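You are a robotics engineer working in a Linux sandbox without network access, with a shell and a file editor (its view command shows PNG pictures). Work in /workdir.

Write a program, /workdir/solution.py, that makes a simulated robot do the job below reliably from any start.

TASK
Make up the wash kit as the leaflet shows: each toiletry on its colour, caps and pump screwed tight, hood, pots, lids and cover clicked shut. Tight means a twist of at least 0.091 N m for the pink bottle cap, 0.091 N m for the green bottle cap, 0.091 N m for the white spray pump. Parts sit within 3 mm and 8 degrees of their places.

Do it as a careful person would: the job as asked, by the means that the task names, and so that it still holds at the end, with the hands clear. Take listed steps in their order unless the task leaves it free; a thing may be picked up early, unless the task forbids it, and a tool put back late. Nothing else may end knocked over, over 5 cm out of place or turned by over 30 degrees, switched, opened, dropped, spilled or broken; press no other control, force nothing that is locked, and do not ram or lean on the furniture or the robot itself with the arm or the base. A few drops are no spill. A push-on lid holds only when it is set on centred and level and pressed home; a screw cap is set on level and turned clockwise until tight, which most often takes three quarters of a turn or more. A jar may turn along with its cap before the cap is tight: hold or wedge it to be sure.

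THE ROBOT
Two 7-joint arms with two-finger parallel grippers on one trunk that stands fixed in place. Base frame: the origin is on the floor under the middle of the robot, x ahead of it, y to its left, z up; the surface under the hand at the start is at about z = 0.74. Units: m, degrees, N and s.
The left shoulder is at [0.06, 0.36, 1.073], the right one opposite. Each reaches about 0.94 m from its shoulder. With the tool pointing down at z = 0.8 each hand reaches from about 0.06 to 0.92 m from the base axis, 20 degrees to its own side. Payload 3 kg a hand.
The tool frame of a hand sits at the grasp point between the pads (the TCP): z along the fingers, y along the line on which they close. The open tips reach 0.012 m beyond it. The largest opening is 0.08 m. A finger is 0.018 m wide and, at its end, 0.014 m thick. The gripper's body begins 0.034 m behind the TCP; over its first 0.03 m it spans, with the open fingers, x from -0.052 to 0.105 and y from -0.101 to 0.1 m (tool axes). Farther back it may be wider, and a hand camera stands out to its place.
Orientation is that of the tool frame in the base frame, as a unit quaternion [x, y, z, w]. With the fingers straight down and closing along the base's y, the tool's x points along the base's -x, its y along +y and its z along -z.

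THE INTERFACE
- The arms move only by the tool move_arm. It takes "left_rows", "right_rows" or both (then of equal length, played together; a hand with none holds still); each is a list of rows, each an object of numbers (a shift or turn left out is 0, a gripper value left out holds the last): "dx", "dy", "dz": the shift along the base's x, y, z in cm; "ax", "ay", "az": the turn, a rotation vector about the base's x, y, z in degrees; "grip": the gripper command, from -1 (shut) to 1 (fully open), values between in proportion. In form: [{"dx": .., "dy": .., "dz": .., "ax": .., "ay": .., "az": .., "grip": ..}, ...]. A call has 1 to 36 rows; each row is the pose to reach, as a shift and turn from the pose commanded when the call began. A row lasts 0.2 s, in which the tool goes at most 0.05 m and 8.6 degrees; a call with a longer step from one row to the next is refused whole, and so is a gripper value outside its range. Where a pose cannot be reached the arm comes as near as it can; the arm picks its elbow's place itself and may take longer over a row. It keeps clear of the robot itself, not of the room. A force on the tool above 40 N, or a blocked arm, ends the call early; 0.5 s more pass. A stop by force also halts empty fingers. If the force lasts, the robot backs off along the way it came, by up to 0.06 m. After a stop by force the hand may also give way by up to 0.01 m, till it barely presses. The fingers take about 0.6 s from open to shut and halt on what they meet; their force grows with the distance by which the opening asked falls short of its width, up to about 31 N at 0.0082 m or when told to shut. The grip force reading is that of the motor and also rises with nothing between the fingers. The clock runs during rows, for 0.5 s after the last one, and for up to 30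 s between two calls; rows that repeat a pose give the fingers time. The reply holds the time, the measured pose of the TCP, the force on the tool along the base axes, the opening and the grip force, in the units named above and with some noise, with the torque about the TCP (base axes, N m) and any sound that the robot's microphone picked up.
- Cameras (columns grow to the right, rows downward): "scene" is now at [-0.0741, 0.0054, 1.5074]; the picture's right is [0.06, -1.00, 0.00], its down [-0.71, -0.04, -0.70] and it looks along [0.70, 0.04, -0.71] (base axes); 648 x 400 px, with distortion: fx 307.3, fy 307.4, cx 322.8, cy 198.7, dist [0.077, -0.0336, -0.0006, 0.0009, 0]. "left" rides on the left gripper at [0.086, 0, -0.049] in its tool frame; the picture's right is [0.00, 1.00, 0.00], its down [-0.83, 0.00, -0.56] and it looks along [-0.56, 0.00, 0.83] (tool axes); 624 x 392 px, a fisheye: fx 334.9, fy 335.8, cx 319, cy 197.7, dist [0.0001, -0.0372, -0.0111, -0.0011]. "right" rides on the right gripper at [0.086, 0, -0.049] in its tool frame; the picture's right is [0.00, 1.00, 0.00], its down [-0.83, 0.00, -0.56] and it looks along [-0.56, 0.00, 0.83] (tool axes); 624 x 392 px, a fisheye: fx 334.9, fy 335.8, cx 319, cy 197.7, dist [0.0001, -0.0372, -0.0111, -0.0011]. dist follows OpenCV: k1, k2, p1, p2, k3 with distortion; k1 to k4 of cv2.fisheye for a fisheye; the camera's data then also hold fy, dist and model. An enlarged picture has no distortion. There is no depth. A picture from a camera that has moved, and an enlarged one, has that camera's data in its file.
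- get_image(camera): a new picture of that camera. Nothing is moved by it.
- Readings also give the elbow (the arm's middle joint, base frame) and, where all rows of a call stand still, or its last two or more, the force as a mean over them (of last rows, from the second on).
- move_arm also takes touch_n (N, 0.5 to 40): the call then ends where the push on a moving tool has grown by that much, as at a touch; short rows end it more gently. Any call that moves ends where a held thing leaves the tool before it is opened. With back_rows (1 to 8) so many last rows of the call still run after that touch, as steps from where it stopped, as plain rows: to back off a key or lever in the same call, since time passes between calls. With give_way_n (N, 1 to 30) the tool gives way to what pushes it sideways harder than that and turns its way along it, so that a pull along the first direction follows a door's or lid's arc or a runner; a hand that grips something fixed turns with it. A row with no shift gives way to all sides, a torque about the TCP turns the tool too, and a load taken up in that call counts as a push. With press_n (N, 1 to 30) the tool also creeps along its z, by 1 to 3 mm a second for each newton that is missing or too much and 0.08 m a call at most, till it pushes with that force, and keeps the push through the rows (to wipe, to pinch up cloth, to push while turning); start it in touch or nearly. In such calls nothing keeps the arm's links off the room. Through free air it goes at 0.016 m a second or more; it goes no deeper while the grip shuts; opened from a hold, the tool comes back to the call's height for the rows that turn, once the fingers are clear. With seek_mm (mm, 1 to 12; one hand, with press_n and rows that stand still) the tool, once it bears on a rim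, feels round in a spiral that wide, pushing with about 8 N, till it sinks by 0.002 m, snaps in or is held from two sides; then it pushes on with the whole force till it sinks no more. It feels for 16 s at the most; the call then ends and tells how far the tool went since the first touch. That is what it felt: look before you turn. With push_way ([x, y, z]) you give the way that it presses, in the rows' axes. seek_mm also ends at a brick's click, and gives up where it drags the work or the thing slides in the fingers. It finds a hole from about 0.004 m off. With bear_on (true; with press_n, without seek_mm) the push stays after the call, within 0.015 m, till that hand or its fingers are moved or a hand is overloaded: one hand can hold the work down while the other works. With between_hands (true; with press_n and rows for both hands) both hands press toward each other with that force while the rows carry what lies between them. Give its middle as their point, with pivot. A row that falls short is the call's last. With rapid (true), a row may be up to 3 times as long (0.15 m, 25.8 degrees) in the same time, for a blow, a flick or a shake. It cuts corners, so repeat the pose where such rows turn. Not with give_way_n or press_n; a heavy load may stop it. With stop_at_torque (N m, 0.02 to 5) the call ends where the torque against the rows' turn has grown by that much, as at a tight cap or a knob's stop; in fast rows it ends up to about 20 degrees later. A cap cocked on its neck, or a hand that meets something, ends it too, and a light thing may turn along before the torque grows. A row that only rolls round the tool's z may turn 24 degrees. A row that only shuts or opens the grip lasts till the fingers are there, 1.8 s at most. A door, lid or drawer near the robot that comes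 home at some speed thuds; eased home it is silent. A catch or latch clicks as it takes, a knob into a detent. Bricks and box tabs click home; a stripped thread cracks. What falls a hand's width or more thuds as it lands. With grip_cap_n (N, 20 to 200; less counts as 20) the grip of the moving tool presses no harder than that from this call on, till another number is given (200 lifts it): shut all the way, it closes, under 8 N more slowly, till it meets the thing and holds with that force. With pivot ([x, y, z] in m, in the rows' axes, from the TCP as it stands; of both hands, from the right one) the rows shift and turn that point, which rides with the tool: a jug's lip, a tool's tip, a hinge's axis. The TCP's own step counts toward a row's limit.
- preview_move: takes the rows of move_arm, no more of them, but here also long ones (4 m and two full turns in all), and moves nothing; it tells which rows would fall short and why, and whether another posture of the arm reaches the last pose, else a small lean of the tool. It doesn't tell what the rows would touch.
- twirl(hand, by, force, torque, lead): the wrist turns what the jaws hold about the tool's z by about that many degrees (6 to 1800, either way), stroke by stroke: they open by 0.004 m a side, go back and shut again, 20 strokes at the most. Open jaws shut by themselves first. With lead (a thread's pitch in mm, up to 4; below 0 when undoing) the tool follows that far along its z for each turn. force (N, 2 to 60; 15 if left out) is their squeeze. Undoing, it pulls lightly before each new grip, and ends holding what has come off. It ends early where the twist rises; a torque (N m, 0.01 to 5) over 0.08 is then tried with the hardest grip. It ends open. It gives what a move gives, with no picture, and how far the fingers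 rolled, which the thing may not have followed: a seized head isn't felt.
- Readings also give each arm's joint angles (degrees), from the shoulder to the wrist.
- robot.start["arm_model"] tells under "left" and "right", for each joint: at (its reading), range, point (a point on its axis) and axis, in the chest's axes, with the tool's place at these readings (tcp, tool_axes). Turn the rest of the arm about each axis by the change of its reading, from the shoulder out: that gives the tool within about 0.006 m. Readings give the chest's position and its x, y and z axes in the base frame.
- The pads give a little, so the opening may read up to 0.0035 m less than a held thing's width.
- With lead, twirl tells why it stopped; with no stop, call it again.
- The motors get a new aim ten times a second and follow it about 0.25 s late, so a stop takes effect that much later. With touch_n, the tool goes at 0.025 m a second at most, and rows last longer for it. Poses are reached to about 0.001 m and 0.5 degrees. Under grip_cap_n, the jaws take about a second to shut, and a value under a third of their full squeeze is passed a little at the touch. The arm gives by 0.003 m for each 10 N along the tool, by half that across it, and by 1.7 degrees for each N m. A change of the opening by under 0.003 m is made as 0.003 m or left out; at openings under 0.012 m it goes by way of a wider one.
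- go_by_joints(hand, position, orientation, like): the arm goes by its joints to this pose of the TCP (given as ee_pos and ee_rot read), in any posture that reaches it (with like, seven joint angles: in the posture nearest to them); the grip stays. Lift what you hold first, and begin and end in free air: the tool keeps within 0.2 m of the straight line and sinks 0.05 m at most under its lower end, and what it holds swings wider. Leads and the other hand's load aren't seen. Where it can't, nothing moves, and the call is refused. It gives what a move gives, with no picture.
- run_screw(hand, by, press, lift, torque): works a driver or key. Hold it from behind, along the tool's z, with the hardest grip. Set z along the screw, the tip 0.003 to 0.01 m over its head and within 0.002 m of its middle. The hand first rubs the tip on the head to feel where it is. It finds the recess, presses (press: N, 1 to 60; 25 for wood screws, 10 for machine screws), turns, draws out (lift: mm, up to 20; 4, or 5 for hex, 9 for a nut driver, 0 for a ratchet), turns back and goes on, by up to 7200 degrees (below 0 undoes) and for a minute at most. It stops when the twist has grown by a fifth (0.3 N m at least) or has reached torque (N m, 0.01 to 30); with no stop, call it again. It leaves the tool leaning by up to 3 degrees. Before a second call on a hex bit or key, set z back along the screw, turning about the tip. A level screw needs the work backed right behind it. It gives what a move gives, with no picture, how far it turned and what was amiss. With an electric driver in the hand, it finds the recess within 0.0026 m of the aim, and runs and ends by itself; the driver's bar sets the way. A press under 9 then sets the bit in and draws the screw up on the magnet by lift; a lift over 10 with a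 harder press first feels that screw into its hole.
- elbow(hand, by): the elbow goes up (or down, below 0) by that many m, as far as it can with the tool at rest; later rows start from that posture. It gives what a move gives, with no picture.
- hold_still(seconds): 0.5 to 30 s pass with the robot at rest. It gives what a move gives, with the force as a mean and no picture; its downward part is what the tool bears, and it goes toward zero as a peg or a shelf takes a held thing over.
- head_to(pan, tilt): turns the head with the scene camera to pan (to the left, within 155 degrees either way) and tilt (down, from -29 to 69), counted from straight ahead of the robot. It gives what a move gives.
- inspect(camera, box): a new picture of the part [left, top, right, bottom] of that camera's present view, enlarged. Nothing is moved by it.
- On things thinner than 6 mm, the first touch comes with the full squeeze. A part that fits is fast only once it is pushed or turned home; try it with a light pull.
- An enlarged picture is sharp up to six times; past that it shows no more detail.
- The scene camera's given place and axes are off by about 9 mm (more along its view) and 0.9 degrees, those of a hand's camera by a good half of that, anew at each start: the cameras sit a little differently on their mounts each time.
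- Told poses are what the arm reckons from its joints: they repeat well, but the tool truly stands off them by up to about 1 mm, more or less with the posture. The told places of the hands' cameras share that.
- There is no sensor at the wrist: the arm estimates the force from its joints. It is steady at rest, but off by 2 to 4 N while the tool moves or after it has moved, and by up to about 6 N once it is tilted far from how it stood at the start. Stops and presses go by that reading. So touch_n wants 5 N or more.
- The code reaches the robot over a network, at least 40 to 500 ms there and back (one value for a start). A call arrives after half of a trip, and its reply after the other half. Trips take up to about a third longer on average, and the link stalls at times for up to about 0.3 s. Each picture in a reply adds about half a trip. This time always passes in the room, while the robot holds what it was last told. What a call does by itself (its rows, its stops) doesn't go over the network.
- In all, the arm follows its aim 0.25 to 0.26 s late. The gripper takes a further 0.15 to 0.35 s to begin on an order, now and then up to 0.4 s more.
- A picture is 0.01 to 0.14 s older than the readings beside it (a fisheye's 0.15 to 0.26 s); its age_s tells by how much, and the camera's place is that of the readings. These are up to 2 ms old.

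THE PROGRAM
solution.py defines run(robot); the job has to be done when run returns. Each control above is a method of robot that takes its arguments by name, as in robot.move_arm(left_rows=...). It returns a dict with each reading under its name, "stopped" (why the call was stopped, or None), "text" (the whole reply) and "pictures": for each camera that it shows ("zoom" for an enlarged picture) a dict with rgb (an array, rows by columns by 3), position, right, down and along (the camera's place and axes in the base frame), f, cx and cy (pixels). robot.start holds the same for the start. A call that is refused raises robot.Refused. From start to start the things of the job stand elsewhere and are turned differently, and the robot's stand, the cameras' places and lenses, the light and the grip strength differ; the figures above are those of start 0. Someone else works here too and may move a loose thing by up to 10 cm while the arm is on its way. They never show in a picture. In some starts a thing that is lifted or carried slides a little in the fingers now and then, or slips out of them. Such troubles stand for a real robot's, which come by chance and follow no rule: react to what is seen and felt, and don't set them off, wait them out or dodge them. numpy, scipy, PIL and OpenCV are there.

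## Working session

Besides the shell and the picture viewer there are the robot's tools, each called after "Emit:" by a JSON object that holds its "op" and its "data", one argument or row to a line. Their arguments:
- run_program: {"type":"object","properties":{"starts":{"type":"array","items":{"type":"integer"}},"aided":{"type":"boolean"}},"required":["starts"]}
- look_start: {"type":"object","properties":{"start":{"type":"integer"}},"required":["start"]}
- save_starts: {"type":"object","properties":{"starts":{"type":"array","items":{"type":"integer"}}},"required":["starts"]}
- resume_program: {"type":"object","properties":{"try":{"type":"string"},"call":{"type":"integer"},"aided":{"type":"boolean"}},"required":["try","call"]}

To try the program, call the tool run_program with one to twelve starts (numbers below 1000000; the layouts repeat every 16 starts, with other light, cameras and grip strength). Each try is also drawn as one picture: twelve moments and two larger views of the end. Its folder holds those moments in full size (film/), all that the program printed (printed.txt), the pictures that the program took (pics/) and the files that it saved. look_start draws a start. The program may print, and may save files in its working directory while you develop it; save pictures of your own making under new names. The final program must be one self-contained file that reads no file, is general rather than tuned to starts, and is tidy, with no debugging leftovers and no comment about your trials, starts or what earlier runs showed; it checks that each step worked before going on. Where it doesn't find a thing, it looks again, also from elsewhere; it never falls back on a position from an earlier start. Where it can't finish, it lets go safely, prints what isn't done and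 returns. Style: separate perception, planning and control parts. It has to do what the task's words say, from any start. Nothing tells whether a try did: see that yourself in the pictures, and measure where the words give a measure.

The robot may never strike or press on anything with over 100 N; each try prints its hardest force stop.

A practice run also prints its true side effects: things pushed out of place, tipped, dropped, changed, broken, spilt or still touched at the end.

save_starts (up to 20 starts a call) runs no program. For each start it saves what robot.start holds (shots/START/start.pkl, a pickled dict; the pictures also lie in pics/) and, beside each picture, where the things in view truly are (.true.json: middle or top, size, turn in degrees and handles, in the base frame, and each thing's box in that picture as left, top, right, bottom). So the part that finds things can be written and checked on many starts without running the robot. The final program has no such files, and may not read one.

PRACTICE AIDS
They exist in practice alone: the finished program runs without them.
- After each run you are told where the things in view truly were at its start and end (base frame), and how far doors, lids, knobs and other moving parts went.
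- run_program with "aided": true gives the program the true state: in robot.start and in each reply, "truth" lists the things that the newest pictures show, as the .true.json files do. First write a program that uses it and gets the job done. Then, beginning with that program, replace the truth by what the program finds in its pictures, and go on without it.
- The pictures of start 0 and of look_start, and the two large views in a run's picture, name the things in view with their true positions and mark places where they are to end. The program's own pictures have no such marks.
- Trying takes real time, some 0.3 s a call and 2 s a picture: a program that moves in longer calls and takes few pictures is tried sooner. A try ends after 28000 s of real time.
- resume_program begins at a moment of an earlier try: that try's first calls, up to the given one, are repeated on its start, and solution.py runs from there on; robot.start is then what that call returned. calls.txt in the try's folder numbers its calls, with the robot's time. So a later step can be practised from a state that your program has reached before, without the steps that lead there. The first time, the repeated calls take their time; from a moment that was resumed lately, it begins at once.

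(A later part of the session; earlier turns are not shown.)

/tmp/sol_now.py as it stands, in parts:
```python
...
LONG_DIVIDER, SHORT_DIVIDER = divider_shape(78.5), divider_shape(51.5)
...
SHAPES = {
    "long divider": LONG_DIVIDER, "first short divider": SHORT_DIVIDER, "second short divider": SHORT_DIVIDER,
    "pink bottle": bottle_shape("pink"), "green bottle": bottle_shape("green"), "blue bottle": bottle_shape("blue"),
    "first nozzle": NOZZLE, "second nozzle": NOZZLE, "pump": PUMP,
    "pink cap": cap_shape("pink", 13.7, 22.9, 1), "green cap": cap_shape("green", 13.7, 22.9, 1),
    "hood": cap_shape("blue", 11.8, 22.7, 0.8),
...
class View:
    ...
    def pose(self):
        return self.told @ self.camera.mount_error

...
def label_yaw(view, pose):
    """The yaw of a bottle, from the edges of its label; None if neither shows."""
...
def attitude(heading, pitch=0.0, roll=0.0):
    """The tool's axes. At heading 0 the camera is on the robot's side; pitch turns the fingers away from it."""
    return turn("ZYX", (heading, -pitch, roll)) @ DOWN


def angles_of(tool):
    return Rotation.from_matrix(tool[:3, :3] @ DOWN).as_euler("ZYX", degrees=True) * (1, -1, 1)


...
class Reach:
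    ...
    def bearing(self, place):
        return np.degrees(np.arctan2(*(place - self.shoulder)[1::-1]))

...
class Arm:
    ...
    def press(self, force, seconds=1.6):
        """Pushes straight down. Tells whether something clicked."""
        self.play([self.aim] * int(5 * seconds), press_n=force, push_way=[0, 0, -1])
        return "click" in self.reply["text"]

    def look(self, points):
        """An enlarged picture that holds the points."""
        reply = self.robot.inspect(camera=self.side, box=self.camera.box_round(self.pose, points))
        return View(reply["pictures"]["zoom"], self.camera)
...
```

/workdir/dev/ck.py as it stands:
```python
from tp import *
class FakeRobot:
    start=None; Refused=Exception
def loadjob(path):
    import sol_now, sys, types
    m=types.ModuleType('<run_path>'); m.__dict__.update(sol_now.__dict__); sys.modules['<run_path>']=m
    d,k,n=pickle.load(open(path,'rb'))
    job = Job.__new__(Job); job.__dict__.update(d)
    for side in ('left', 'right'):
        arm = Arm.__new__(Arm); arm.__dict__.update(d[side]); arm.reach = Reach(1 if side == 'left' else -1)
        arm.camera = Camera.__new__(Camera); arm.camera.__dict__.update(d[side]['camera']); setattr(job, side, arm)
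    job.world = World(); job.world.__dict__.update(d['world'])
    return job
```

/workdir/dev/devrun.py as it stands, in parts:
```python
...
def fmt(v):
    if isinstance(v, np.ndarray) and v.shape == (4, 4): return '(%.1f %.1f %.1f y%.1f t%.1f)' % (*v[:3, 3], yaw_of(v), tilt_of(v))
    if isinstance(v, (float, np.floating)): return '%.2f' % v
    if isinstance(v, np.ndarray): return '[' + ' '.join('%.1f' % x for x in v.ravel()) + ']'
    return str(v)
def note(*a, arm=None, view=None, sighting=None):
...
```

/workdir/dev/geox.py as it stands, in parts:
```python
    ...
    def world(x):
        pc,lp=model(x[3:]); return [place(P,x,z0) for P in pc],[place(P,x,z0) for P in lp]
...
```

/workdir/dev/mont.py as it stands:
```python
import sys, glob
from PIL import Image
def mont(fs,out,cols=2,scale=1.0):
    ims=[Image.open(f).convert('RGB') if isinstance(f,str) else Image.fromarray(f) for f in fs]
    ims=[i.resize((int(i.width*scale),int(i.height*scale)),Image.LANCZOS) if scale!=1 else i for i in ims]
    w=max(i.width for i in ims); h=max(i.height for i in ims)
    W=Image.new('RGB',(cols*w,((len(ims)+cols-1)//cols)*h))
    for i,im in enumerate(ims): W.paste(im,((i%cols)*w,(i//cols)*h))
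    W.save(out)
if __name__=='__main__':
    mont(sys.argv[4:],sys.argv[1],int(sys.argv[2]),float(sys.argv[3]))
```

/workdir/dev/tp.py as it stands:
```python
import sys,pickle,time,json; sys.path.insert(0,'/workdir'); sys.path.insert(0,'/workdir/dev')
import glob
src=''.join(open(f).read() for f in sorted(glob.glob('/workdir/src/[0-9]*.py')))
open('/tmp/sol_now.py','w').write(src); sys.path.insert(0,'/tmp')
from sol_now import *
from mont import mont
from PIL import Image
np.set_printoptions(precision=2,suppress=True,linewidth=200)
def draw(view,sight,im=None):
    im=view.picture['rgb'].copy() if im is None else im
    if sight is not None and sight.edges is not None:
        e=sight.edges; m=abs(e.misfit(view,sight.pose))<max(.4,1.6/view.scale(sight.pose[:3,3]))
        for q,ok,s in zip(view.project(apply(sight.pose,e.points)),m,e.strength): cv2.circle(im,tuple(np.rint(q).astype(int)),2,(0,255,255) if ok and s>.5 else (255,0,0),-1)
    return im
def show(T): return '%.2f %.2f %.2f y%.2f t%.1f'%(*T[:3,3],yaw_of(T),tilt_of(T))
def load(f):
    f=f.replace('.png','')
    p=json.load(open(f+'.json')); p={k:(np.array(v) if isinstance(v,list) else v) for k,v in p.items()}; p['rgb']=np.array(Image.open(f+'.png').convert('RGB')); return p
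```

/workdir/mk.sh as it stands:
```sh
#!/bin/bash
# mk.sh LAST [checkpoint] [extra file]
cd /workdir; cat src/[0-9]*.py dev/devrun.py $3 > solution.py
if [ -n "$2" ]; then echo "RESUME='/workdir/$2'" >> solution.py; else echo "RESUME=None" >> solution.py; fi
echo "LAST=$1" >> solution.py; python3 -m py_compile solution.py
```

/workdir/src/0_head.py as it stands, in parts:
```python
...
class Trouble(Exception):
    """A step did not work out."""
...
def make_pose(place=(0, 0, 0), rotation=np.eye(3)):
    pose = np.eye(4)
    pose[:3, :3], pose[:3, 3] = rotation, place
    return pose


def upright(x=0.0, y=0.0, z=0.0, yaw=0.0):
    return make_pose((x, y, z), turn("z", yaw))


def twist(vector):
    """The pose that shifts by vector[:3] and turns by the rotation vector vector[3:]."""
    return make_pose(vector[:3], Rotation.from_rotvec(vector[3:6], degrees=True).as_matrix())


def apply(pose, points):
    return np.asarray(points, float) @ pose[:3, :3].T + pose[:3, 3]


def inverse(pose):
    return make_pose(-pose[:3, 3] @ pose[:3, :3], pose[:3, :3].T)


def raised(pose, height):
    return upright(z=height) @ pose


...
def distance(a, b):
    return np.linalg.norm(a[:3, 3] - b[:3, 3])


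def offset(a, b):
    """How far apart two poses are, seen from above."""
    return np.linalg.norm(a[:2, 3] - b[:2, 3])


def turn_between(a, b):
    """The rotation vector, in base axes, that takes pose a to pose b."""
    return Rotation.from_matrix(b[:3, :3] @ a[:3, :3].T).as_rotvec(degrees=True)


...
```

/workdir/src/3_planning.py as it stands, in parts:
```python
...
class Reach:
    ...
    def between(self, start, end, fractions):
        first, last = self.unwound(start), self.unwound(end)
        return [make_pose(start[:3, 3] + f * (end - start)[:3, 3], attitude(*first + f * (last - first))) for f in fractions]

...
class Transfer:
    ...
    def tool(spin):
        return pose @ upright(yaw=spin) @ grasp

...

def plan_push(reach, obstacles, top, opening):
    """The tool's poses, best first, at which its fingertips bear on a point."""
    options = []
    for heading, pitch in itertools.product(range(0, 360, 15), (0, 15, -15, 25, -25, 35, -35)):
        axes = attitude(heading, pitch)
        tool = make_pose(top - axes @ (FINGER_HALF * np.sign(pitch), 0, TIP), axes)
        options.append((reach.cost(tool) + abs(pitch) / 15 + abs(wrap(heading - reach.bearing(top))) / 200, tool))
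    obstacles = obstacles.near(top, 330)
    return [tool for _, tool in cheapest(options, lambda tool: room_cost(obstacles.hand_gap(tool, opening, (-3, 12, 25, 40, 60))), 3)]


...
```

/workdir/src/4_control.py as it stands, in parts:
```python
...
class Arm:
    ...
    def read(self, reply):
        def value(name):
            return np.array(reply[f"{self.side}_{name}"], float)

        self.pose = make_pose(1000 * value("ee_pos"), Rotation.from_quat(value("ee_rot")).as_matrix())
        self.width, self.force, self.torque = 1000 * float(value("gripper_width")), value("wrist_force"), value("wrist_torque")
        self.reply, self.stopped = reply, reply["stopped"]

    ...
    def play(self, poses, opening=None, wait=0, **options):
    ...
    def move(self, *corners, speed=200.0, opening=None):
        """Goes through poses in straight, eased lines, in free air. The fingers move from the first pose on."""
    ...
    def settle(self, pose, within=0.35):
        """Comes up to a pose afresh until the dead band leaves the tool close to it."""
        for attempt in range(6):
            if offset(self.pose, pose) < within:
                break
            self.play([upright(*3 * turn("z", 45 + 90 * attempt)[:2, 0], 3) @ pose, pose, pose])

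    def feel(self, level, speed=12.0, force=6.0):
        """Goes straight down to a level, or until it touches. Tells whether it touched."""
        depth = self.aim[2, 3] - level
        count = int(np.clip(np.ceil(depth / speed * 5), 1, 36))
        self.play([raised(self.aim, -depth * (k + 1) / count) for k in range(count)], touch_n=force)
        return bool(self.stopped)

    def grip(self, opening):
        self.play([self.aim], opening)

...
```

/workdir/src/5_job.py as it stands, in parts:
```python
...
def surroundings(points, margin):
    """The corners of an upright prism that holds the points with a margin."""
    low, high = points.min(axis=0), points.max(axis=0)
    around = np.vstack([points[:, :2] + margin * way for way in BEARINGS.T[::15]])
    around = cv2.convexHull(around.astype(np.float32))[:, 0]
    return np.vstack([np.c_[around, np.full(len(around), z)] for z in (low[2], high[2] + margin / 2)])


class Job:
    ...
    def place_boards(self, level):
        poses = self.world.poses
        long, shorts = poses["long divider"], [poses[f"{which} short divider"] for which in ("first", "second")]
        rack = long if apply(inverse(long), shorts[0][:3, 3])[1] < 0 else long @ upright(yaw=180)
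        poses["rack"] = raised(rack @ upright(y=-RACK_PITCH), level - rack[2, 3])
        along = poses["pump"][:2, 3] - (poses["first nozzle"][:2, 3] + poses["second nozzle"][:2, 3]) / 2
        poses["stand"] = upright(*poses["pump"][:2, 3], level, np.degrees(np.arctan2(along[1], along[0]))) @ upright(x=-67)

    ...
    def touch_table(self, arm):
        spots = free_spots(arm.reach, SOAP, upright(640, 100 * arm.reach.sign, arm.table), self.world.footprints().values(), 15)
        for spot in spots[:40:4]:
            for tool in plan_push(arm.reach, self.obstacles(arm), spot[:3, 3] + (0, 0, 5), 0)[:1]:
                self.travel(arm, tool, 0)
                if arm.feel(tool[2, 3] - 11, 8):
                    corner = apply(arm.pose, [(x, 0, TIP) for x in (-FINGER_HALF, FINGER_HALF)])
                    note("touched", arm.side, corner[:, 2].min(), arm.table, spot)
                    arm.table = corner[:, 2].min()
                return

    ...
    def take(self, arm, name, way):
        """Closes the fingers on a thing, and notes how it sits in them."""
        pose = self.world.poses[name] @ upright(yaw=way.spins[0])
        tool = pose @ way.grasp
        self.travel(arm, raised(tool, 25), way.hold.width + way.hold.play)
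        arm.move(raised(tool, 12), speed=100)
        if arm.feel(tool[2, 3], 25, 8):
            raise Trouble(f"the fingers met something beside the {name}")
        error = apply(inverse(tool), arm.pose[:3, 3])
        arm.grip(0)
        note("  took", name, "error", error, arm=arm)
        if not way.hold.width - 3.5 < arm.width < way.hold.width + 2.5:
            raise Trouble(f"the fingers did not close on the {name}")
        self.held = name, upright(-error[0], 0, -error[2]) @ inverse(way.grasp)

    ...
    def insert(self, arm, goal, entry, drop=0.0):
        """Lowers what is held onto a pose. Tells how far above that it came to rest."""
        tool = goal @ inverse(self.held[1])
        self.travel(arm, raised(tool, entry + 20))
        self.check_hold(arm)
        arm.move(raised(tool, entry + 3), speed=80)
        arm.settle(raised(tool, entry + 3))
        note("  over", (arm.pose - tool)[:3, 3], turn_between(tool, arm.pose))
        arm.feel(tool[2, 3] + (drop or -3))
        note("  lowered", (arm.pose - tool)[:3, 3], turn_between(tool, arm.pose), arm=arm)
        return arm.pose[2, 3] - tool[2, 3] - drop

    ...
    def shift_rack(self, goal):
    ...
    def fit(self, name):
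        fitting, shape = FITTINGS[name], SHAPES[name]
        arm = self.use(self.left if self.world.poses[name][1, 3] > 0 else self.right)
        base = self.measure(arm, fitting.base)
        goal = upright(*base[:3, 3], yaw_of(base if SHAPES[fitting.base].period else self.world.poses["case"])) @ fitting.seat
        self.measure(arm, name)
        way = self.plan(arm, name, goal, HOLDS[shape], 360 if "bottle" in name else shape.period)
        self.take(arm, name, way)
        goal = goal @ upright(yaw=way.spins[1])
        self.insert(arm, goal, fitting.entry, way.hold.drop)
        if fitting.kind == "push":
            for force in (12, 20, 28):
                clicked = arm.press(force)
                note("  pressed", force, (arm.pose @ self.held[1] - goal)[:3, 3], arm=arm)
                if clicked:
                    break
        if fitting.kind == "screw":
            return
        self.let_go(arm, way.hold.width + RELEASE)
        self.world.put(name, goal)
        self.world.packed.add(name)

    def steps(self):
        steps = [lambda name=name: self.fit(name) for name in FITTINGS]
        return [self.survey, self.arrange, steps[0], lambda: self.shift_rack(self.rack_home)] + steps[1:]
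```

View /tmp/m.png

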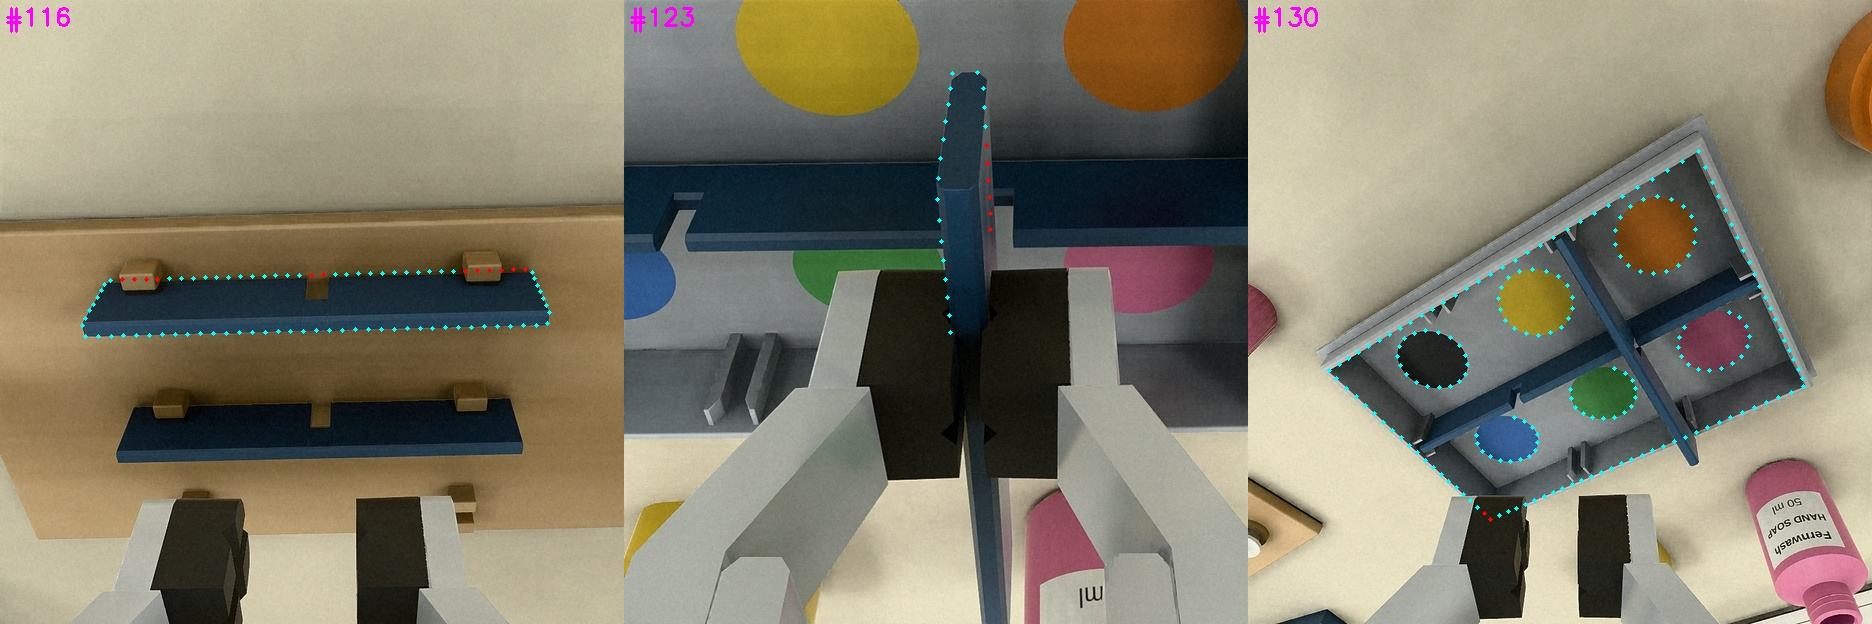

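```bash
cd /workdir; python3 - <<'E'
s=open('src/4_control.py').read()
a=s.index("    def feel(");b=s.index("    def grip(")
s=s[:a]+'''    def feel(self, *corners, speed=12.0, force=6.0):
        """Goes slowly through poses, or until it touches. Tells whether it touched."""
        poses = []
        for start, end in zip((self.aim,) + corners, corners):
            count = int(np.clip(np.ceil(distance(start, end) / speed * 5), 2, 36 // len(corners)))
            poses += self.reach.between(start, end, np.linspace(0, 1, count + 1)[1:])
        self.play(poses, touch_n=force)
        return bool(self.stopped)

'''+s[b:]
open('src/4_control.py','w').write(s)
s=open('src/3_planning.py').read()
s=s.replace('''def plan_push(''','''def way_in(shape, goal, entry):
    """The poses through which a thing goes down to a seat. A divider enters one end first, and is leaned on that end."""
    if shape not in (LONG_DIVIDER, SHORT_DIVIDER):
        return [raised(goal, entry + 3)]
    steps = ((-1.5, -3, -9), (-1.5, 2.5, -3.5), (1, 3, -2), (1, 4, 4), (0.3, 8, 8))
    return [goal @ twist((shift, 0, entry - (first + last) / 2, 0, np.degrees((first - last) / 2 / shape.box[0, 1]), 0))
            for shift, first, last in steps]


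def plan_push(''')
open('src/3_planning.py','w').write(s)
s=open('src/5_job.py').read()
s=s.replace("arm.feel(tool[2, 3] - 11, 8)","arm.feel(raised(tool, -11), speed=8)")
s=s.replace("arm.feel(tool[2, 3], 25, 8)","arm.feel(tool, speed=25, force=8)")
s=s.replace('''        arm.move(raised(tool, entry + 3), speed=80)
        arm.settle(raised(tool, entry + 3))
        note("  over", (arm.pose - tool)[:3, 3], turn_between(tool, arm.pose))
        arm.feel(tool[2, 3] + (drop or -3))
''','''        path = [pose @ inverse(self.held[1]) for pose in way_in(SHAPES[self.held[0]], goal, entry)]
        arm.move(path[0], speed=80)
        arm.settle(path[0])
        note("  over", (arm.pose - path[0])[:3, 3], turn_between(path[0], arm.pose))
        arm.feel(*path[1:], raised(tool, drop or -3))
''')
s=s.replace('''        self.insert(arm, goal, fitting.entry, way.hold.drop)
''','''        if self.insert(arm, goal, fitting.entry, way.hold.drop) > 2 and fitting.kind == "set":
            raise Trouble("stuck")
''')
open('src/5_job.py','w').write(s)
E
./mk.sh 11 runs/017_start1/ck04.pkl
```

```text
(no output)
```

Emit:
{"op": "resume_program", "data": {
  "try": "runs/017_start1",
  "call": 112
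}}

```text
start 1: the program ran to its end; ended at 253 s after 20 calls; force stops 0; side effects: none; picture: runs/018_start1/film.png
truly, at the start (base frame, m): grey wash case middle [0.697, -0.019, 0.752], turned -86.0 degrees; long divider middle [0.896, 0.296, 0.757], turned -93.0 degrees; short divider middle [0.856, 0.298, 0.757], turned -93.0 degrees; short divider middle [0.816, 0.3, 0.757], turned -93.0 degrees; pink travel bottle middle [0.802, 0.049, 0.777], turned -90.0 degrees; white bottle nozzle middle [0.677, -0.212, 0.756], turned -84.0 degrees; green travel bottle middle [0.831, 0.147, 0.777], turned -74.0 degrees; white bottle nozzle middle [0.684, -0.269, 0.756], turned -84.0 degrees; blue spray bottle middle [0.726, 0.236, 0.777], turned -83.0 degrees; orange cream pot middle [0.636, 0.144, 0.753], turned -81.0 degrees; yellow soap holder middle [0.558, 0.181, 0.748], turned -90.0 degrees; small soap cake middle [0.67, 0.232, 0.75], turned -96.0 degrees; small black tube middle [0.715, 0.45, 0.784], turned -74.0 degrees; pink bottle cap middle [0.585, -0.107, 0.752], turned -128.0 degrees; green bottle cap middle [0.566, -0.177, 0.752], turned -75.0 degrees; white spray pump middle [0.692, -0.347, 0.795], turned -84.0 degrees
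truly, at the end (base frame, m): grey wash case middle [0.671, 0.0, 0.752], turned -90.0 degrees; long divider middle [0.671, 0.001, 0.753], turned -90.0 degrees; short divider middle [0.855, 0.298, 0.757], turned -93.0 degrees; short divider middle [0.671, 0.027, 0.753], turned 0.0 degrees; pink travel bottle middle [0.802, 0.049, 0.777], turned -90.0 degrees; white bottle nozzle middle [0.677, -0.212, 0.756], turned -84.0 degrees; green travel bottle middle [0.831, 0.147, 0.777], turned -74.0 degrees; white bottle nozzle middle [0.684, -0.269, 0.756], turned -84.0 degrees; blue spray bottle middle [0.72, 0.149, 0.778], turned -83.0 degrees; orange cream pot middle [0.636, 0.144, 0.753], turned -81.0 degrees; yellow soap holder middle [0.558, 0.181, 0.748], turned -90.0 degrees; small soap cake middle [0.67, 0.232, 0.75], turned -96.0 degrees; small black tube middle [0.715, 0.45, 0.784], turned -74.0 degrees; pink bottle cap middle [0.585, -0.107, 0.752], turned -128.0 degrees; green bottle cap middle [0.566, -0.177, 0.752], turned -75.0 degrees; white spray pump middle [0.692, -0.347, 0.795], turned -84.0 degrees
#114   measured case (670.1 0.8 738.9 y-89.9 t0.0) 0.99 moved [-0.1 -0.2 -0.3]
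#116   measured first short divider (815.2 302.0 747.0 y-93.2 t0.0) 0.89 moved [-0.1 -0.7 -0.2]
#117   plan first short divider take [-93.2 -0.0 0.0] put [0.1 -0.0 0.0] at [-20.0 0.0 21.0] drop 0.00
#121   took first short divider error [-0.4 -0.3 0.3] | w3.0 f[0.6 1.0 1.3] tq[-0.06  0.07 -0.06] 
#123   in hand first short divider 0.89 shift [0.9 0.8 -1.1] [-0.5 0.5 -0.6]
#126   over [0.0 0.1 0.1] [0.0 -0.0 0.2]
#127   lowered [0.4 -0.4 0.3] [0.2 0.0 0.2] | w3.0 f[0.1 0.8 1.0] tq[-0.15 -0.03 -0.02] ['touch']
== step 4 done; resume 5 at call 128 cpu 0
#130   measured case (670.3 0.9 739.1 y-89.9 t0.0) 0.97 moved [-0.1 0.2 -0.1]
#132   measured second short divider (854.7 298.3 747.0 y-93.3 t0.0) 0.70 moved [0.5 -0.8 -0.2]
Traceback (most recent call last):
  File "solution.py", line 1429, in run
    try: step()
         ~~~~^^
  File "solution.py", line 1367, in <lambda>
    steps = [lambda name=name: self.fit(name) for name in FITTINGS]
                               ~~~~~~~~^^^^^^
  File "solution.py", line 1349, in fit
    way = self.plan(arm, name, goal, HOLDS[shape], 360 if "bottle" in name else shape.period)
  File "solution.py", line 1247, in plan
    raise Trouble(f"there is no way to take the {name}")
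<run_path>.Trouble: there is no way to take the second short divider
```

```bash
cd /workdir; python3 - <<'E'
s=open('src/5_job.py').read()
s=s.replace('''        long, shorts = poses["long divider"], [poses[f"{which} short divider"] for which in ("first", "second")]
''','''        long, names = poses["long divider"], ("first short divider", "second short divider")
        shorts = sorted((poses[name] for name in names), key=lambda pose: offset(pose, long))
        poses.update(zip(names, shorts))
''')
s=s.replace("steps[0], lambda: self.shift_rack(self.rack_home)] + steps[1:]","*steps[:2], lambda: self.shift_rack(self.rack_home)] + steps[2:]")
open('src/5_job.py','w').write(s)
E
./mk.sh 11
```

```text
(no output)
```

Emit:
{"op": "run_program", "data": {
  "starts": [1]
}}

```text
start 1: the program ran to its end; ended at 433 s after 237 calls; force stops 0; side effects: wk pump is still touched; picture: runs/019_start1/film.png
truly, at the start (base frame, m): grey wash case middle [0.697, -0.019, 0.752], turned -86.0 degrees; long divider middle [0.896, 0.296, 0.757], turned -93.0 degrees; short divider middle [0.856, 0.298, 0.757], turned -93.0 degrees; short divider middle [0.816, 0.3, 0.757], turned -93.0 degrees; pink travel bottle middle [0.802, 0.049, 0.777], turned -90.0 degrees; white bottle nozzle middle [0.677, -0.212, 0.756], turned -84.0 degrees; green travel bottle middle [0.831, 0.147, 0.777], turned -74.0 degrees; white bottle nozzle middle [0.684, -0.269, 0.756], turned -84.0 degrees; blue spray bottle middle [0.726, 0.236, 0.777], turned -83.0 degrees; orange cream pot middle [0.636, 0.144, 0.753], turned -81.0 degrees; yellow soap holder middle [0.558, 0.181, 0.748], turned -90.0 degrees; small soap cake middle [0.67, 0.232, 0.75], turned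 -96.0 degrees; small black tube middle [0.715, 0.45, 0.784], turned -74.0 degrees; pink bottle cap middle [0.585, -0.107, 0.752], turned -128.0 degrees; green bottle cap middle [0.566, -0.177, 0.752], turned -75.0 degrees; white spray pump middle [0.692, -0.347, 0.795], turned -84.0 degrees
truly, at the end (base frame, m): grey wash case middle [0.672, 0.001, 0.752], turned -90.0 degrees; long divider middle [0.671, 0.002, 0.753], turned -90.0 degrees; short divider middle [0.671, 0.029, 0.753], turned 0.0 degrees; short divider middle [0.671, -0.025, 0.753], turned 0.0 degrees; pink travel bottle middle [0.699, 0.057, 0.781], turned -86.0 degrees; white bottle nozzle middle [0.699, 0.057, 0.819], turned -63.0 degrees; green travel bottle middle [0.699, 0.002, 0.781], turned -87.0 degrees; white bottle nozzle middle [0.699, 0.002, 0.819], turned -28.0 degrees; blue spray bottle middle [0.699, -0.052, 0.782], turned -88.0 degrees; orange cream pot middle [0.636, 0.144, 0.753], turned -81.0 degrees; yellow soap holder middle [0.558, 0.181, 0.748], turned -90.0 degrees; small soap cake middle [0.67, 0.232, 0.75], turned -96.0 degrees; small black tube middle [0.715, 0.45, 0.784], turned -74.0 degrees; pink bottle cap middle [0.585, -0.107, 0.752], turned -128.0 degrees; green bottle cap middle [0.566, -0.177, 0.752], turned -75.0 degrees; white spray pump middle [0.699, -0.051, 0.807], turned -53.0 degrees
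[0.0 0.2 -0.0] [-0.1 -0.1 0.3] | w19.0 f[0.4 2.0 1.3] tq[-0.14  0.    0.07] ['touch']
== step 8 done; resume 9 at call 187 cpu 0
#190   measured pink bottle (696.5 56.0 743.1 y-89.9 t0.0) 0.75 moved [-0.5 -0.5 0.2]
#190   label -87.00
#192   measured first nozzle (677.2 -210.3 747.5 y-90.0 t0.0) 0.92 moved [-0.4 0.5 0.1]
#193   plan first nozzle take [15.0 -0.0 0.0] put [30.1 -0.0 0.0] at [0.0 0.0 20.0] drop 0.00
#197   took first nozzle error [-0.0 0.6 -0.5] | w18.4 f[-0.7 -1.6 -0.3] tq[0.06 0.   0.09] 
#199   in hand first nozzle 0.71 shift [-1.2 1.1 0.1] [0.1 -0.6 0.0]
#201   over [-0.2 0.1 0.1] [-0.1 0.2 -0.1]
#202   lowered [0.9 0.2 1.1] [-0.1 0.2 -0.1] | w18.4 f[0.6 -0.9 0.1] tq[-0.03  0.15  0.1 ] ['touch']
#203   pressed 12 [1.2 0.5 0.8] | w18.4 f[-0.5 -3.0 11.9] tq[-0.11  0.21  0.06] 
#204   pressed 20 [2.1 0.7 0.9] | w18.4 f[-2.6 -3.1 20.8] tq[-0.19  0.24  0.03] 
#205   pressed 28 [3.1 1.6 0.6] | w18.4 f[-4.4 -4.5 27.5] tq[-0.14  0.16  0.04] 
== step 9 done; resume 10 at call 206 cpu 0
#208   measured green bottle (696.7 2.7 743.2 y-89.9 t0.0) 0.86 moved [-1.1 -0.4 0.4]
#208   label -89.00
#210   measured second nozzle (683.2 -267.2 747.5 y-90.0 t0.0) 0.93 moved [-0.5 0.1 0.1]
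#211   plan second nozzle take [-30.0 -0.0 0.0] put [30.1 -0.0 0.0] at [0.0 0.0 20.0] drop 0.00
#215   took second nozzle error [0.6 0.3 0.3] | w18.2 f[0.8 -2.3 0.9] tq[0.24 0.12 0.  ] 
#217   in hand second nozzle 0.65 shift [-2.2 1.4 0.0] [0.2 -0.0 0.0]
#218   over [-0.2 0.0 -0.4] [-0.1 0.2 -0.0]
#219   lowered [0.1 -0.1 1.6] [-0.1 0.2 -0.0] | w18.1 f[0.1 -0.4 1.6] tq[-0.01  0.22  0.19] ['touch']
#220   pressed 12 [0.8 0.3 1.4] | w18.2 f[-2.7 -1.5 11.8] tq[-0.19  0.04  0.15] 
#221   pressed 20 [1.4 0.3 1.3] | w18.2 f[-4.1 -1.7 19.2] tq[-0.24  0.02  0.14] 
#222   pressed 28 [2.6 1.3 1.2] | w18.2 f[-5.7 -2.9 28.8] tq[-0.33 -0.01  0.12] 
== step 10 done; resume 11 at call 223 cpu 0
#225   measured blue bottle (698.8 -50.8 743.2 y-89.9 t0.0) 0.85 moved [-1.6 1.6 0.3]
#225   label -87.00
#227   measured pump (691.2 -344.2 751.5 y-90.0 t0.0) 0.91 moved [-1.3 -0.7 0.1]
#228   plan pump take [0.0 -0.0 0.0] put [30.1 -0.0 0.0] at [0.0 0.0 69.0] drop 0.00
#232   took pump error [0.1 -0.1 0.2] | w26.2 f[-0.1 -1.0 2.1] tq[0.04 0.02 0.09] 
#234   in hand pump 0.63 shift [-0.1 1.0 -0.7] [-0.1 -0.6 -0.0]
#236   over [0.1 0.1 0.4] [0.1 0.0 0.2]
#237   lowered [0.5 -0.3 10.1] [0.1 0.0 0.2] | w26.2 f[0.6 -2.5 0.8] tq[ 0.15  0.16 -0.03] ['touch']
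== step 11 done; resume 12 at call 237 cpu 0
```

```bash
cd /workdir; sed -n '/== step 2 done/,/== step 8/p' runs/019_start1/printed.txt | cut -c1-130; cd runs/019_start1; python3 ../../dev/mont.py /tmp/m.png 4 0.75 fit0190.jpg fit0192.jpg fit0199.jpg fit0208.jpg fit0217.jpg fit0225.jpg fit0227.jpg fit0234.jpg
```

```text
== step 2 done; resume 3 at call 106 cpu 0
#108   measured case (669.8 0.8 738.6 y-89.9 t0.0) 0.97 moved [0.1 -0.4 -0.3]
#110   measured first short divider (799.7 301.2 746.8 y-93.2 t0.0) 0.51 moved [1.0 -0.9 -0.2]
#111   plan first short divider take [-93.2 -0.0 0.0] put [0.1 -0.0 0.0] at [-20.0 0.0 21.0] drop 0.00
#115   took first short divider error [-0.1 0.4 -0.1] | w3.0 f[1.0 0.7 2.2] tq[-0.05  0.15  0.  ] 
#117   in hand first short divider 0.77 shift [-0.4 -0.8 0.6] [0.3 -0.5 0.7]
#119   over [-0.1 -0.2 0.4] [-0.1 -0.0 0.2]
#120   lowered [0.0 -0.2 0.5] [0.1 0.0 0.2] | w3.0 f[0.0 0.7 2.0] tq[ 0.04 -0.09 -0.08] ['touch']
== step 3 done; resume 4 at call 121 cpu 0
#123   measured second short divider (758.9 303.3 746.5 y-93.2 t0.0) 0.63 moved [-0.0 -1.4 -0.4]
#124   plan second short divider take [-93.2 -0.0 0.0] put [-93.2 -0.0 0.0] at [0.0 0.0 21.0] drop 0.00
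#128   took second short divider error [-0.1 0.4 -0.3] | w3.5 f[0.6 1.9 1.0] tq[-0.2   0.12 -0.03] 
#129   dragged | w3.5 f[-1.6 0.9 1.6] tq[-0.12  0.03 -0.06] 
== step 4 done; resume 5 at call 130 cpu 0
#132   measured case (669.9 1.2 738.9 y-89.9 t0.0) 0.98 moved [-0.4 0.1 -0.0]
#134   measured second short divider (812.6 300.5 746.6 y-93.5 t0.0) 0.79 moved [-0.8 -1.0 -0.4]
#135   plan second short divider take [-93.5 -0.0 0.0] put [0.1 -0.0 0.0] at [20.0 0.0 21.0] drop 0.00
#139   took second short divider error [0.5 0.0 -0.2] | w3.0 f[1.0 1.9 0.3] tq[-0.15  0.06 -0.18] 
#141   in hand second short divider 0.85 shift [-1.1 -1.6 5.3] [2.0 -2.3 0.1]
#142   over [0.0 0.0 -0.1] [0.0 -0.1 -0.0]
#143   lowered [0.4 -0.3 -0.4] [0.2 0.2 0.1] | w3.0 f[-2.1 2.0 5.2] tq[-0.04 -0.05 -0.08] 
== step 5 done; resume 6 at call 144 cpu 0
#146   measured case (670.0 1.0 738.9 y-89.8 t0.0) 0.98 moved [0.2 0.1 -0.1]
#148   measured pink bottle (802.4 49.7 738.9 y-90.0 t0.0) 0.90 moved [0.2 0.7 -0.1]
#148   label -92.00
#149   plan pink bottle take [-17.0 15.0 -0.0] put [-14.8 15.0 0.0] at [0.1 0.3 78.4] drop 0.00
#153   took pink bottle error [0.0 0.2 0.1] | w18.4 f[1.0 0.2 1.6] tq[0.07 0.15 0.05] 
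#155   in hand pink bottle 0.86 shift [-0.0 0.1 -0.3] [0.2 -1.3 -0.1]
#157   over [-0.0 0.3 0.0] [0.0 -0.1 -0.3]
#158   lowered [0.4 0.1 -0.1] [0.1 -0.1 -0.2] | w18.4 f[1.1 -0.6 0.6] tq[ 0.1   0.2  -0.05] ['touch']
== step 6 done; resume 7 at call 159 cpu 0
#161   measured case (669.8 1.3 738.8 y-89.9 t0.0) 0.98 moved [-0.3 -0.2 -0.1]
#163   measured green bottle (830.7 147.0 738.7 y-90.0 t0.0) 0.87 moved [0.4 -0.1 -0.3]
#163   label -76.00
#164   plan green bottle take [-16.0 15.0 -0.0] put [-29.9 15.0 0.0] at [0.1 0.2 78.4] drop 0.00
#168   took green bottle error [-0.3 -0.0 -0.6] | w18.9 f[0.8 -1.5 1.3] tq[ 0.26  0.26 -0.01] 
#170   in hand green bottle 0.86 shift [-0.7 0.1 -0.4] [0.0 -1.4 -0.0]
#171   over [-0.1 -0.2 0.1] [0.2 0.2 -0.1]
#172   lowered [-0.2 0.0 -0.3] [0.1 0.1 -0.1] | w18.9 f[0.3 0.6 3.7] tq[0.11 0.24 0.01] 
== step 7 done; resume 8 at call 173 cpu 0
#175   measured case (670.1 1.5 738.8 y-89.9 t0.0) 0.99 moved [-0.2 0.3 -0.1]
#177   measured blue bottle (720.2 149.4 738.7 y125.8 t0.0) 0.79 moved [-0.4 -0.1 -0.3]
#177   label -99.00
#178   plan blue bottle take [-39.0 -0.0 0.0] put [-29.9 -0.0 0.0] at [0.0 0.0 76.5] drop 0.00
#182   took blue bottle error [0.3 -0.3 0.4] | w19.0 f[0.9 0.7 0.6] tq[-0.02  0.09 -0.11] 
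#184   in hand blue bottle 0.79 shift [-0.7 0.0 0.6] [0.1 -0.8 0.0]
#185   over [0.0 -0.1 -0.4] [-0.1 -0.1 -0.3]
#186   lowered [0.0 0.2 -0.0] [-0.1 -0.1 0.3] | w19.0 f[0.4 2.0 1.3] tq[-0.14  0.    0.07] ['touch']
== step 8 done; resume 9 at call 187 cpu 0
```

View /tmp/m.png

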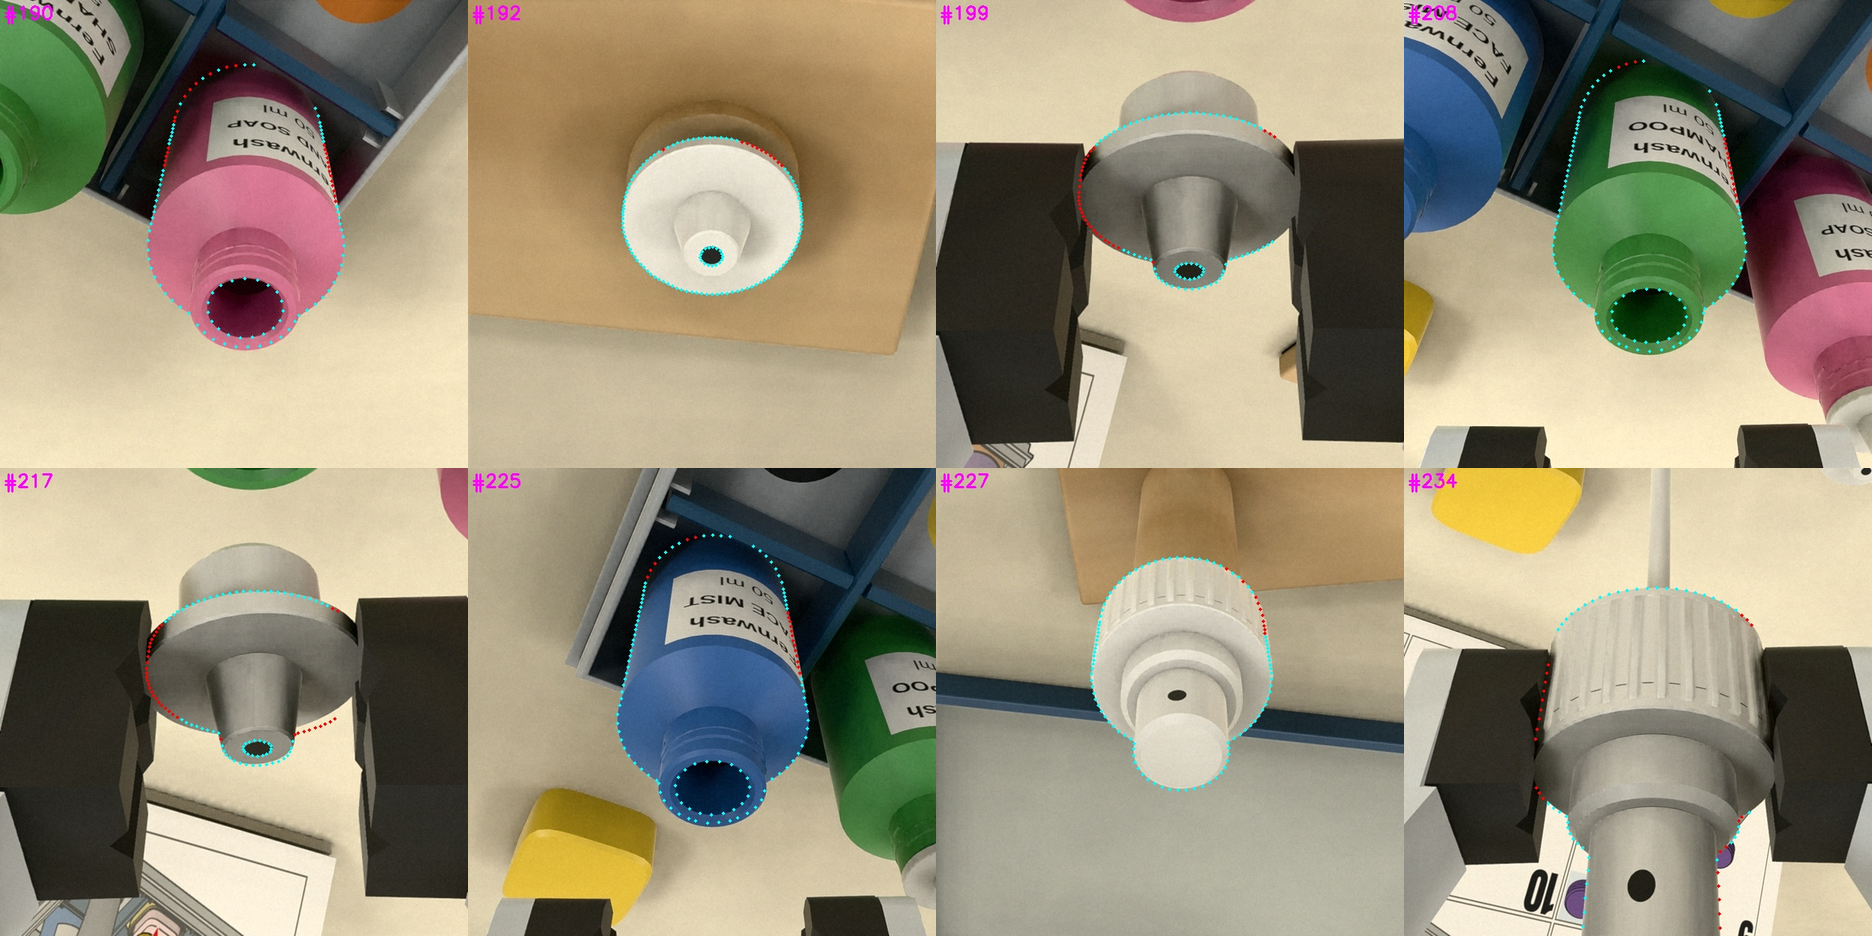

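```bash
cd /workdir
cat > /tmp/x.py <<'E'
def EXTRA(job):
    arm=job.right; z0=arm.pose[2,3]; p0=arm.pose
    def st(t): note(t,(arm.pose-p0)[:3,3],angles_of(arm.pose),arm=arm)
    def pic():
        b=job.world.poses['blue bottle']; v=arm.look(surroundings(apply(b,SHAPES['blue bottle'].corners),10)); note('label',label_yaw(v,b),view=v)
    pic()
    arm.press(8); st('press8')
    for k in range(3):
        arm.play([arm.aim@upright(yaw=a) for a in range(6,31,6)],press_n=8,push_way=[0,0,-1],stop_at_torque=0.1); st('turn')
    pic()
    for k in range(3):
        arm.grip(36); arm.move(arm.aim@upright(yaw=-120)); arm.grip(0); st('regrip')
        for m in range(2):
            arm.play([arm.aim@upright(yaw=a) for a in range(6,61,6)],press_n=8,push_way=[0,0,-1],stop_at_torque=0.1); st('turn')
        pic()
E
./mk.sh 11 runs/019_start1/ck12.pkl /tmp/x.py
```

```text
(no output)
```

Emit:
{"op": "resume_program", "data": {
  "try": "runs/019_start1",
  "call": 237
}}

```text
start 1: the program ran to its end; ended at 480 s after 24 calls; force stops 0; side effects: wk blue is still touched; wk pump is still touched; picture: runs/020_start1/film.png
truly, at the start (base frame, m): grey wash case middle [0.697, -0.019, 0.752], turned -86.0 degrees; long divider middle [0.896, 0.296, 0.757], turned -93.0 degrees; short divider middle [0.856, 0.298, 0.757], turned -93.0 degrees; short divider middle [0.816, 0.3, 0.757], turned -93.0 degrees; pink travel bottle middle [0.802, 0.049, 0.777], turned -90.0 degrees; white bottle nozzle middle [0.677, -0.212, 0.756], turned -84.0 degrees; green travel bottle middle [0.831, 0.147, 0.777], turned -74.0 degrees; white bottle nozzle middle [0.684, -0.269, 0.756], turned -84.0 degrees; blue spray bottle middle [0.726, 0.236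, 0.777], turned -83.0 degrees; orange cream pot middle [0.636, 0.144, 0.753], turned -81.0 degrees; yellow soap holder middle [0.558, 0.181, 0.748], turned -90.0 degrees; small soap cake middle [0.67, 0.232, 0.75], turned -96.0 degrees; small black tube middle [0.715, 0.45, 0.784], turned -74.0 degrees; pink bottle cap middle [0.585, -0.107, 0.752], turned -128.0 degrees; green bottle cap middle [0.566, -0.177, 0.752], turned -75.0 degrees; white spray pump middle [0.692, -0.347, 0.795], turned -84.0 degrees
truly, at the end (base frame, m): grey wash case middle [0.672, 0.002, 0.752], turned -90.0 degrees; long divider middle [0.672, 0.002, 0.753], turned -90.0 degrees; short divider middle [0.672, 0.029, 0.753], turned 0.0 degrees; short divider middle [0.672, -0.025, 0.753], turned 0.0 degrees; pink travel bottle middle [0.699, 0.057, 0.781], turned -86.0 degrees; white bottle nozzle middle [0.699, 0.057, 0.819], turned -63.0 degrees; green travel bottle middle [0.699, 0.003, 0.781], turned -87.0 degrees; white bottle nozzle middle [0.699, 0.002, 0.819], turned -28.0 degrees; blue spray bottle middle [0.704, -0.051, 0.782], turned -108.0 degrees; orange cream pot middle [0.636, 0.144, 0.753], turned -81.0 degrees; yellow soap holder middle [0.558, 0.181, 0.748], turned -90.0 degrees; small soap cake middle [0.67, 0.232, 0.75], turned -96.0 degrees; small black tube middle [0.715, 0.45, 0.784], turned -74.0 degrees; pink bottle cap middle [0.585, -0.107, 0.752], turned -128.0 degrees; green bottle cap middle [0.566, -0.177, 0.752], turned -75.0 degrees; white spray pump middle [0.704, -0.051, 0.8], turned -4.0 degrees
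#238 label -89.00
#239 press8 [-0.4 0.7 -4.9] [30.4 0.3 0.1] | w26.2 f[0.9 -2.1 7.5] tq[-0.01  0.2   0.06] 
#240 turn [0.5 0.9 -5.2] [0.5 -0.1 -0.1] | w26.2 f[0.3 -2.9 6.2] tq[0.05 0.13 0.02] 
#241 turn [0.0 0.9 -5.2] [-18.9 0.4 -0.1] | w26.2 f[-0.4 -2.1 1.4] tq[0.22 0.1  0.16] ['stopped in row 4 (right hand): the torque grew by the amount asked; the commanded pose is now the measured one']
#242 turn [1.0 0.8 -5.6] [-48.7 -0.2 -0.2] | w26.2 f[-3.0 -2.9 7.3] tq[-0.03  0.09 -0.01] 
#243 label -96.00
#246 regrip [-0.2 1.7 -9.0] [71.2 0.2 0.0] | w26.6 f[0.4 -1.7 0.8] tq[0.06 0.17 0.  ] 
#247 turn [1.4 1.0 -9.4] [27.9 0.2 -0.1] | w26.6 f[0.7 -1.4 0.5] tq[0.03 0.12 0.1 ] ['stopped in row 8 (right hand): the torque grew by the amount asked; the commanded pose is now the measured one']
#248 turn [2.1 1.9 -10.3] [-32.2 0.3 -0.0] | w26.6 f[2.1 -3.5 9.1] tq[0.11 0.18 0.17] 
#249 label -106.00
#252 regrip [1.4 1.1 -14.0] [87.9 -0.2 -0.2] | w26.9 f[-0.3 -0.5 0.4] tq[ 0.04 -0.02 -0.03] 
#253 turn [1.6 1.4 -14.1] [79.4 0.0 -0.2] | w26.9 f[-0.6 0.2 1.7] tq[ 0.02  0.16 -0.05] ['stopped in row 3 (right hand): the torque grew by the amount asked; the commanded pose is now the measured one']
#254 turn [2.7 1.6 -14.3] [55.9 -0.0 0.0] | w26.9 f[2.0 -1.6 1.1] tq[0.   0.29 0.04] ['stopped in row 5 (right hand): the torque grew by the amount asked; the commanded pose is now the measured one']
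#255 label -87.00
#258 regrip [2.4 2.0 -14.6] [176.2 -0.2 0.1] | w27.0 f[0.7 -1.4 -0.3] tq[0.07 0.19 0.11] 
#259 turn [3.6 1.3 -15.1] [116.1 -0.4 -0.1] | w27.0 f[0.2 -2.4 8.4] tq[0.   0.24 0.13] 
#260 turn [4.0 0.7 -15.4] [78.8 -0.3 0.2] | w27.0 f[0.5 -3.8 2.3] tq[0.27 0.11 0.05] ['stopped in row 8 (right hand): the torque grew by the amount asked; the commanded pose is now the measured one']
#261 label -89.00
```

```bash
cd /workdir; cat > /tmp/x.py <<'E'
def EXTRA(job):
    arm=job.right; p0=arm.pose.copy(); b=np.radians(arm.reach.bearing(p0[:3,3])); out=np.array([np.cos(b),np.sin(b),0])
    p0[:2,3]=job.world.poses['blue bottle'][:2,3]
    def tr():
        t=arm.reply.get('truth') or []
        return ' '.join('%s %s %.1f'%(x['name'][:5],np.round(1000*np.array(x['middle']),1),x['turn']) for x in t if 'blue' in x['name'] or 'pump' in x['name'])
    def st(t): print(t,fmt((arm.pose-p0)[:3,3]),'%.1f'%angles_of(arm.pose)[0],fmt(arm.force),arm.torque[2],tr(),[l[:40] for l in arm.reply['text'].split('\n') if 'sound' in l or 'stopped' in l or 'crack' in l])
    def bear(F,h0,h1,n=5,**kw):
        poses=[make_pose(np.r_[(p0[:3,3]-0.11*F*out)[:2],arm.aim[2,3]],attitude(h)) for h in np.linspace(h0,h1,n+1)[1:]]
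        arm.play(poses,press_n=F,push_way=[0,0,-1],**kw)
        if not arm.stopped:
            arm.aim=poses[-1].copy(); arm.aim[2,3]=arm.pose[2,3]
    def relax(F):
        p=arm.aim.copy(); p[:2,3]=p0[:2,3]; p[2,3]+=0.3*F; arm.play([p,p])
    arm.look(surroundings(apply(job.world.poses['blue bottle'],SHAPES['blue bottle'].corners),10))
    bear(8,30,30); print(arm.reply.get('truth')[:1]); st('press8')
    for h in range(30,-70,-50): bear(20,h,h-50); st('turn')
    for k in range(2):
        relax(20); st('relax'); arm.grip(36); p=arm.aim.copy(); p[:3,:3]=attitude(200); arm.move(p); arm.grip(0); st('regrip')
        for h in range(200,-70,-18): bear(20,h,h-18,3); st('turn')
E
sed -i "s/x\['turn'\]/[v for k,v in x.items() if 'turn' in k][0]/; s/x\['middle'\]/[v for k,v in x.items() if 'middle' in k][0]/" /tmp/x.py; head -c 600 shots/1/pics/000_scene.true.json
./mk.sh 11 runs/019_start1/ck12.pkl /tmp/x.py
```

```text
{"time_s": 0.0, "things": [{"name": "grey wash case", "centre": [0.697, -0.019, 0.752], "size": [0.171, 0.117, 0.024], "yaw": -86.0, "tilt": 0, "foot_top_z": [0.74, 0.764], "box": [316, 183, 363, 207]}, {"name": "long divider", "centre": [0.896, 0.296, 0.757], "size": [0.157, 0.004, 0.019], "yaw": -93.0, "tilt": 0, "foot_top_z": [0.748, 0.767], "box": [249, 155, 285, 162]}, {"name": "short divider", "centre": [0.856, 0.298, 0.757], "size": [0.103, 0.004, 0.019], "yaw": -93.0, "tilt": 0, "foot_top_z": [0.748, 0.767], "box": [252, 162, 277, 168]}, {"name": "short divider", "centre": [0.816, 0.3,
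```

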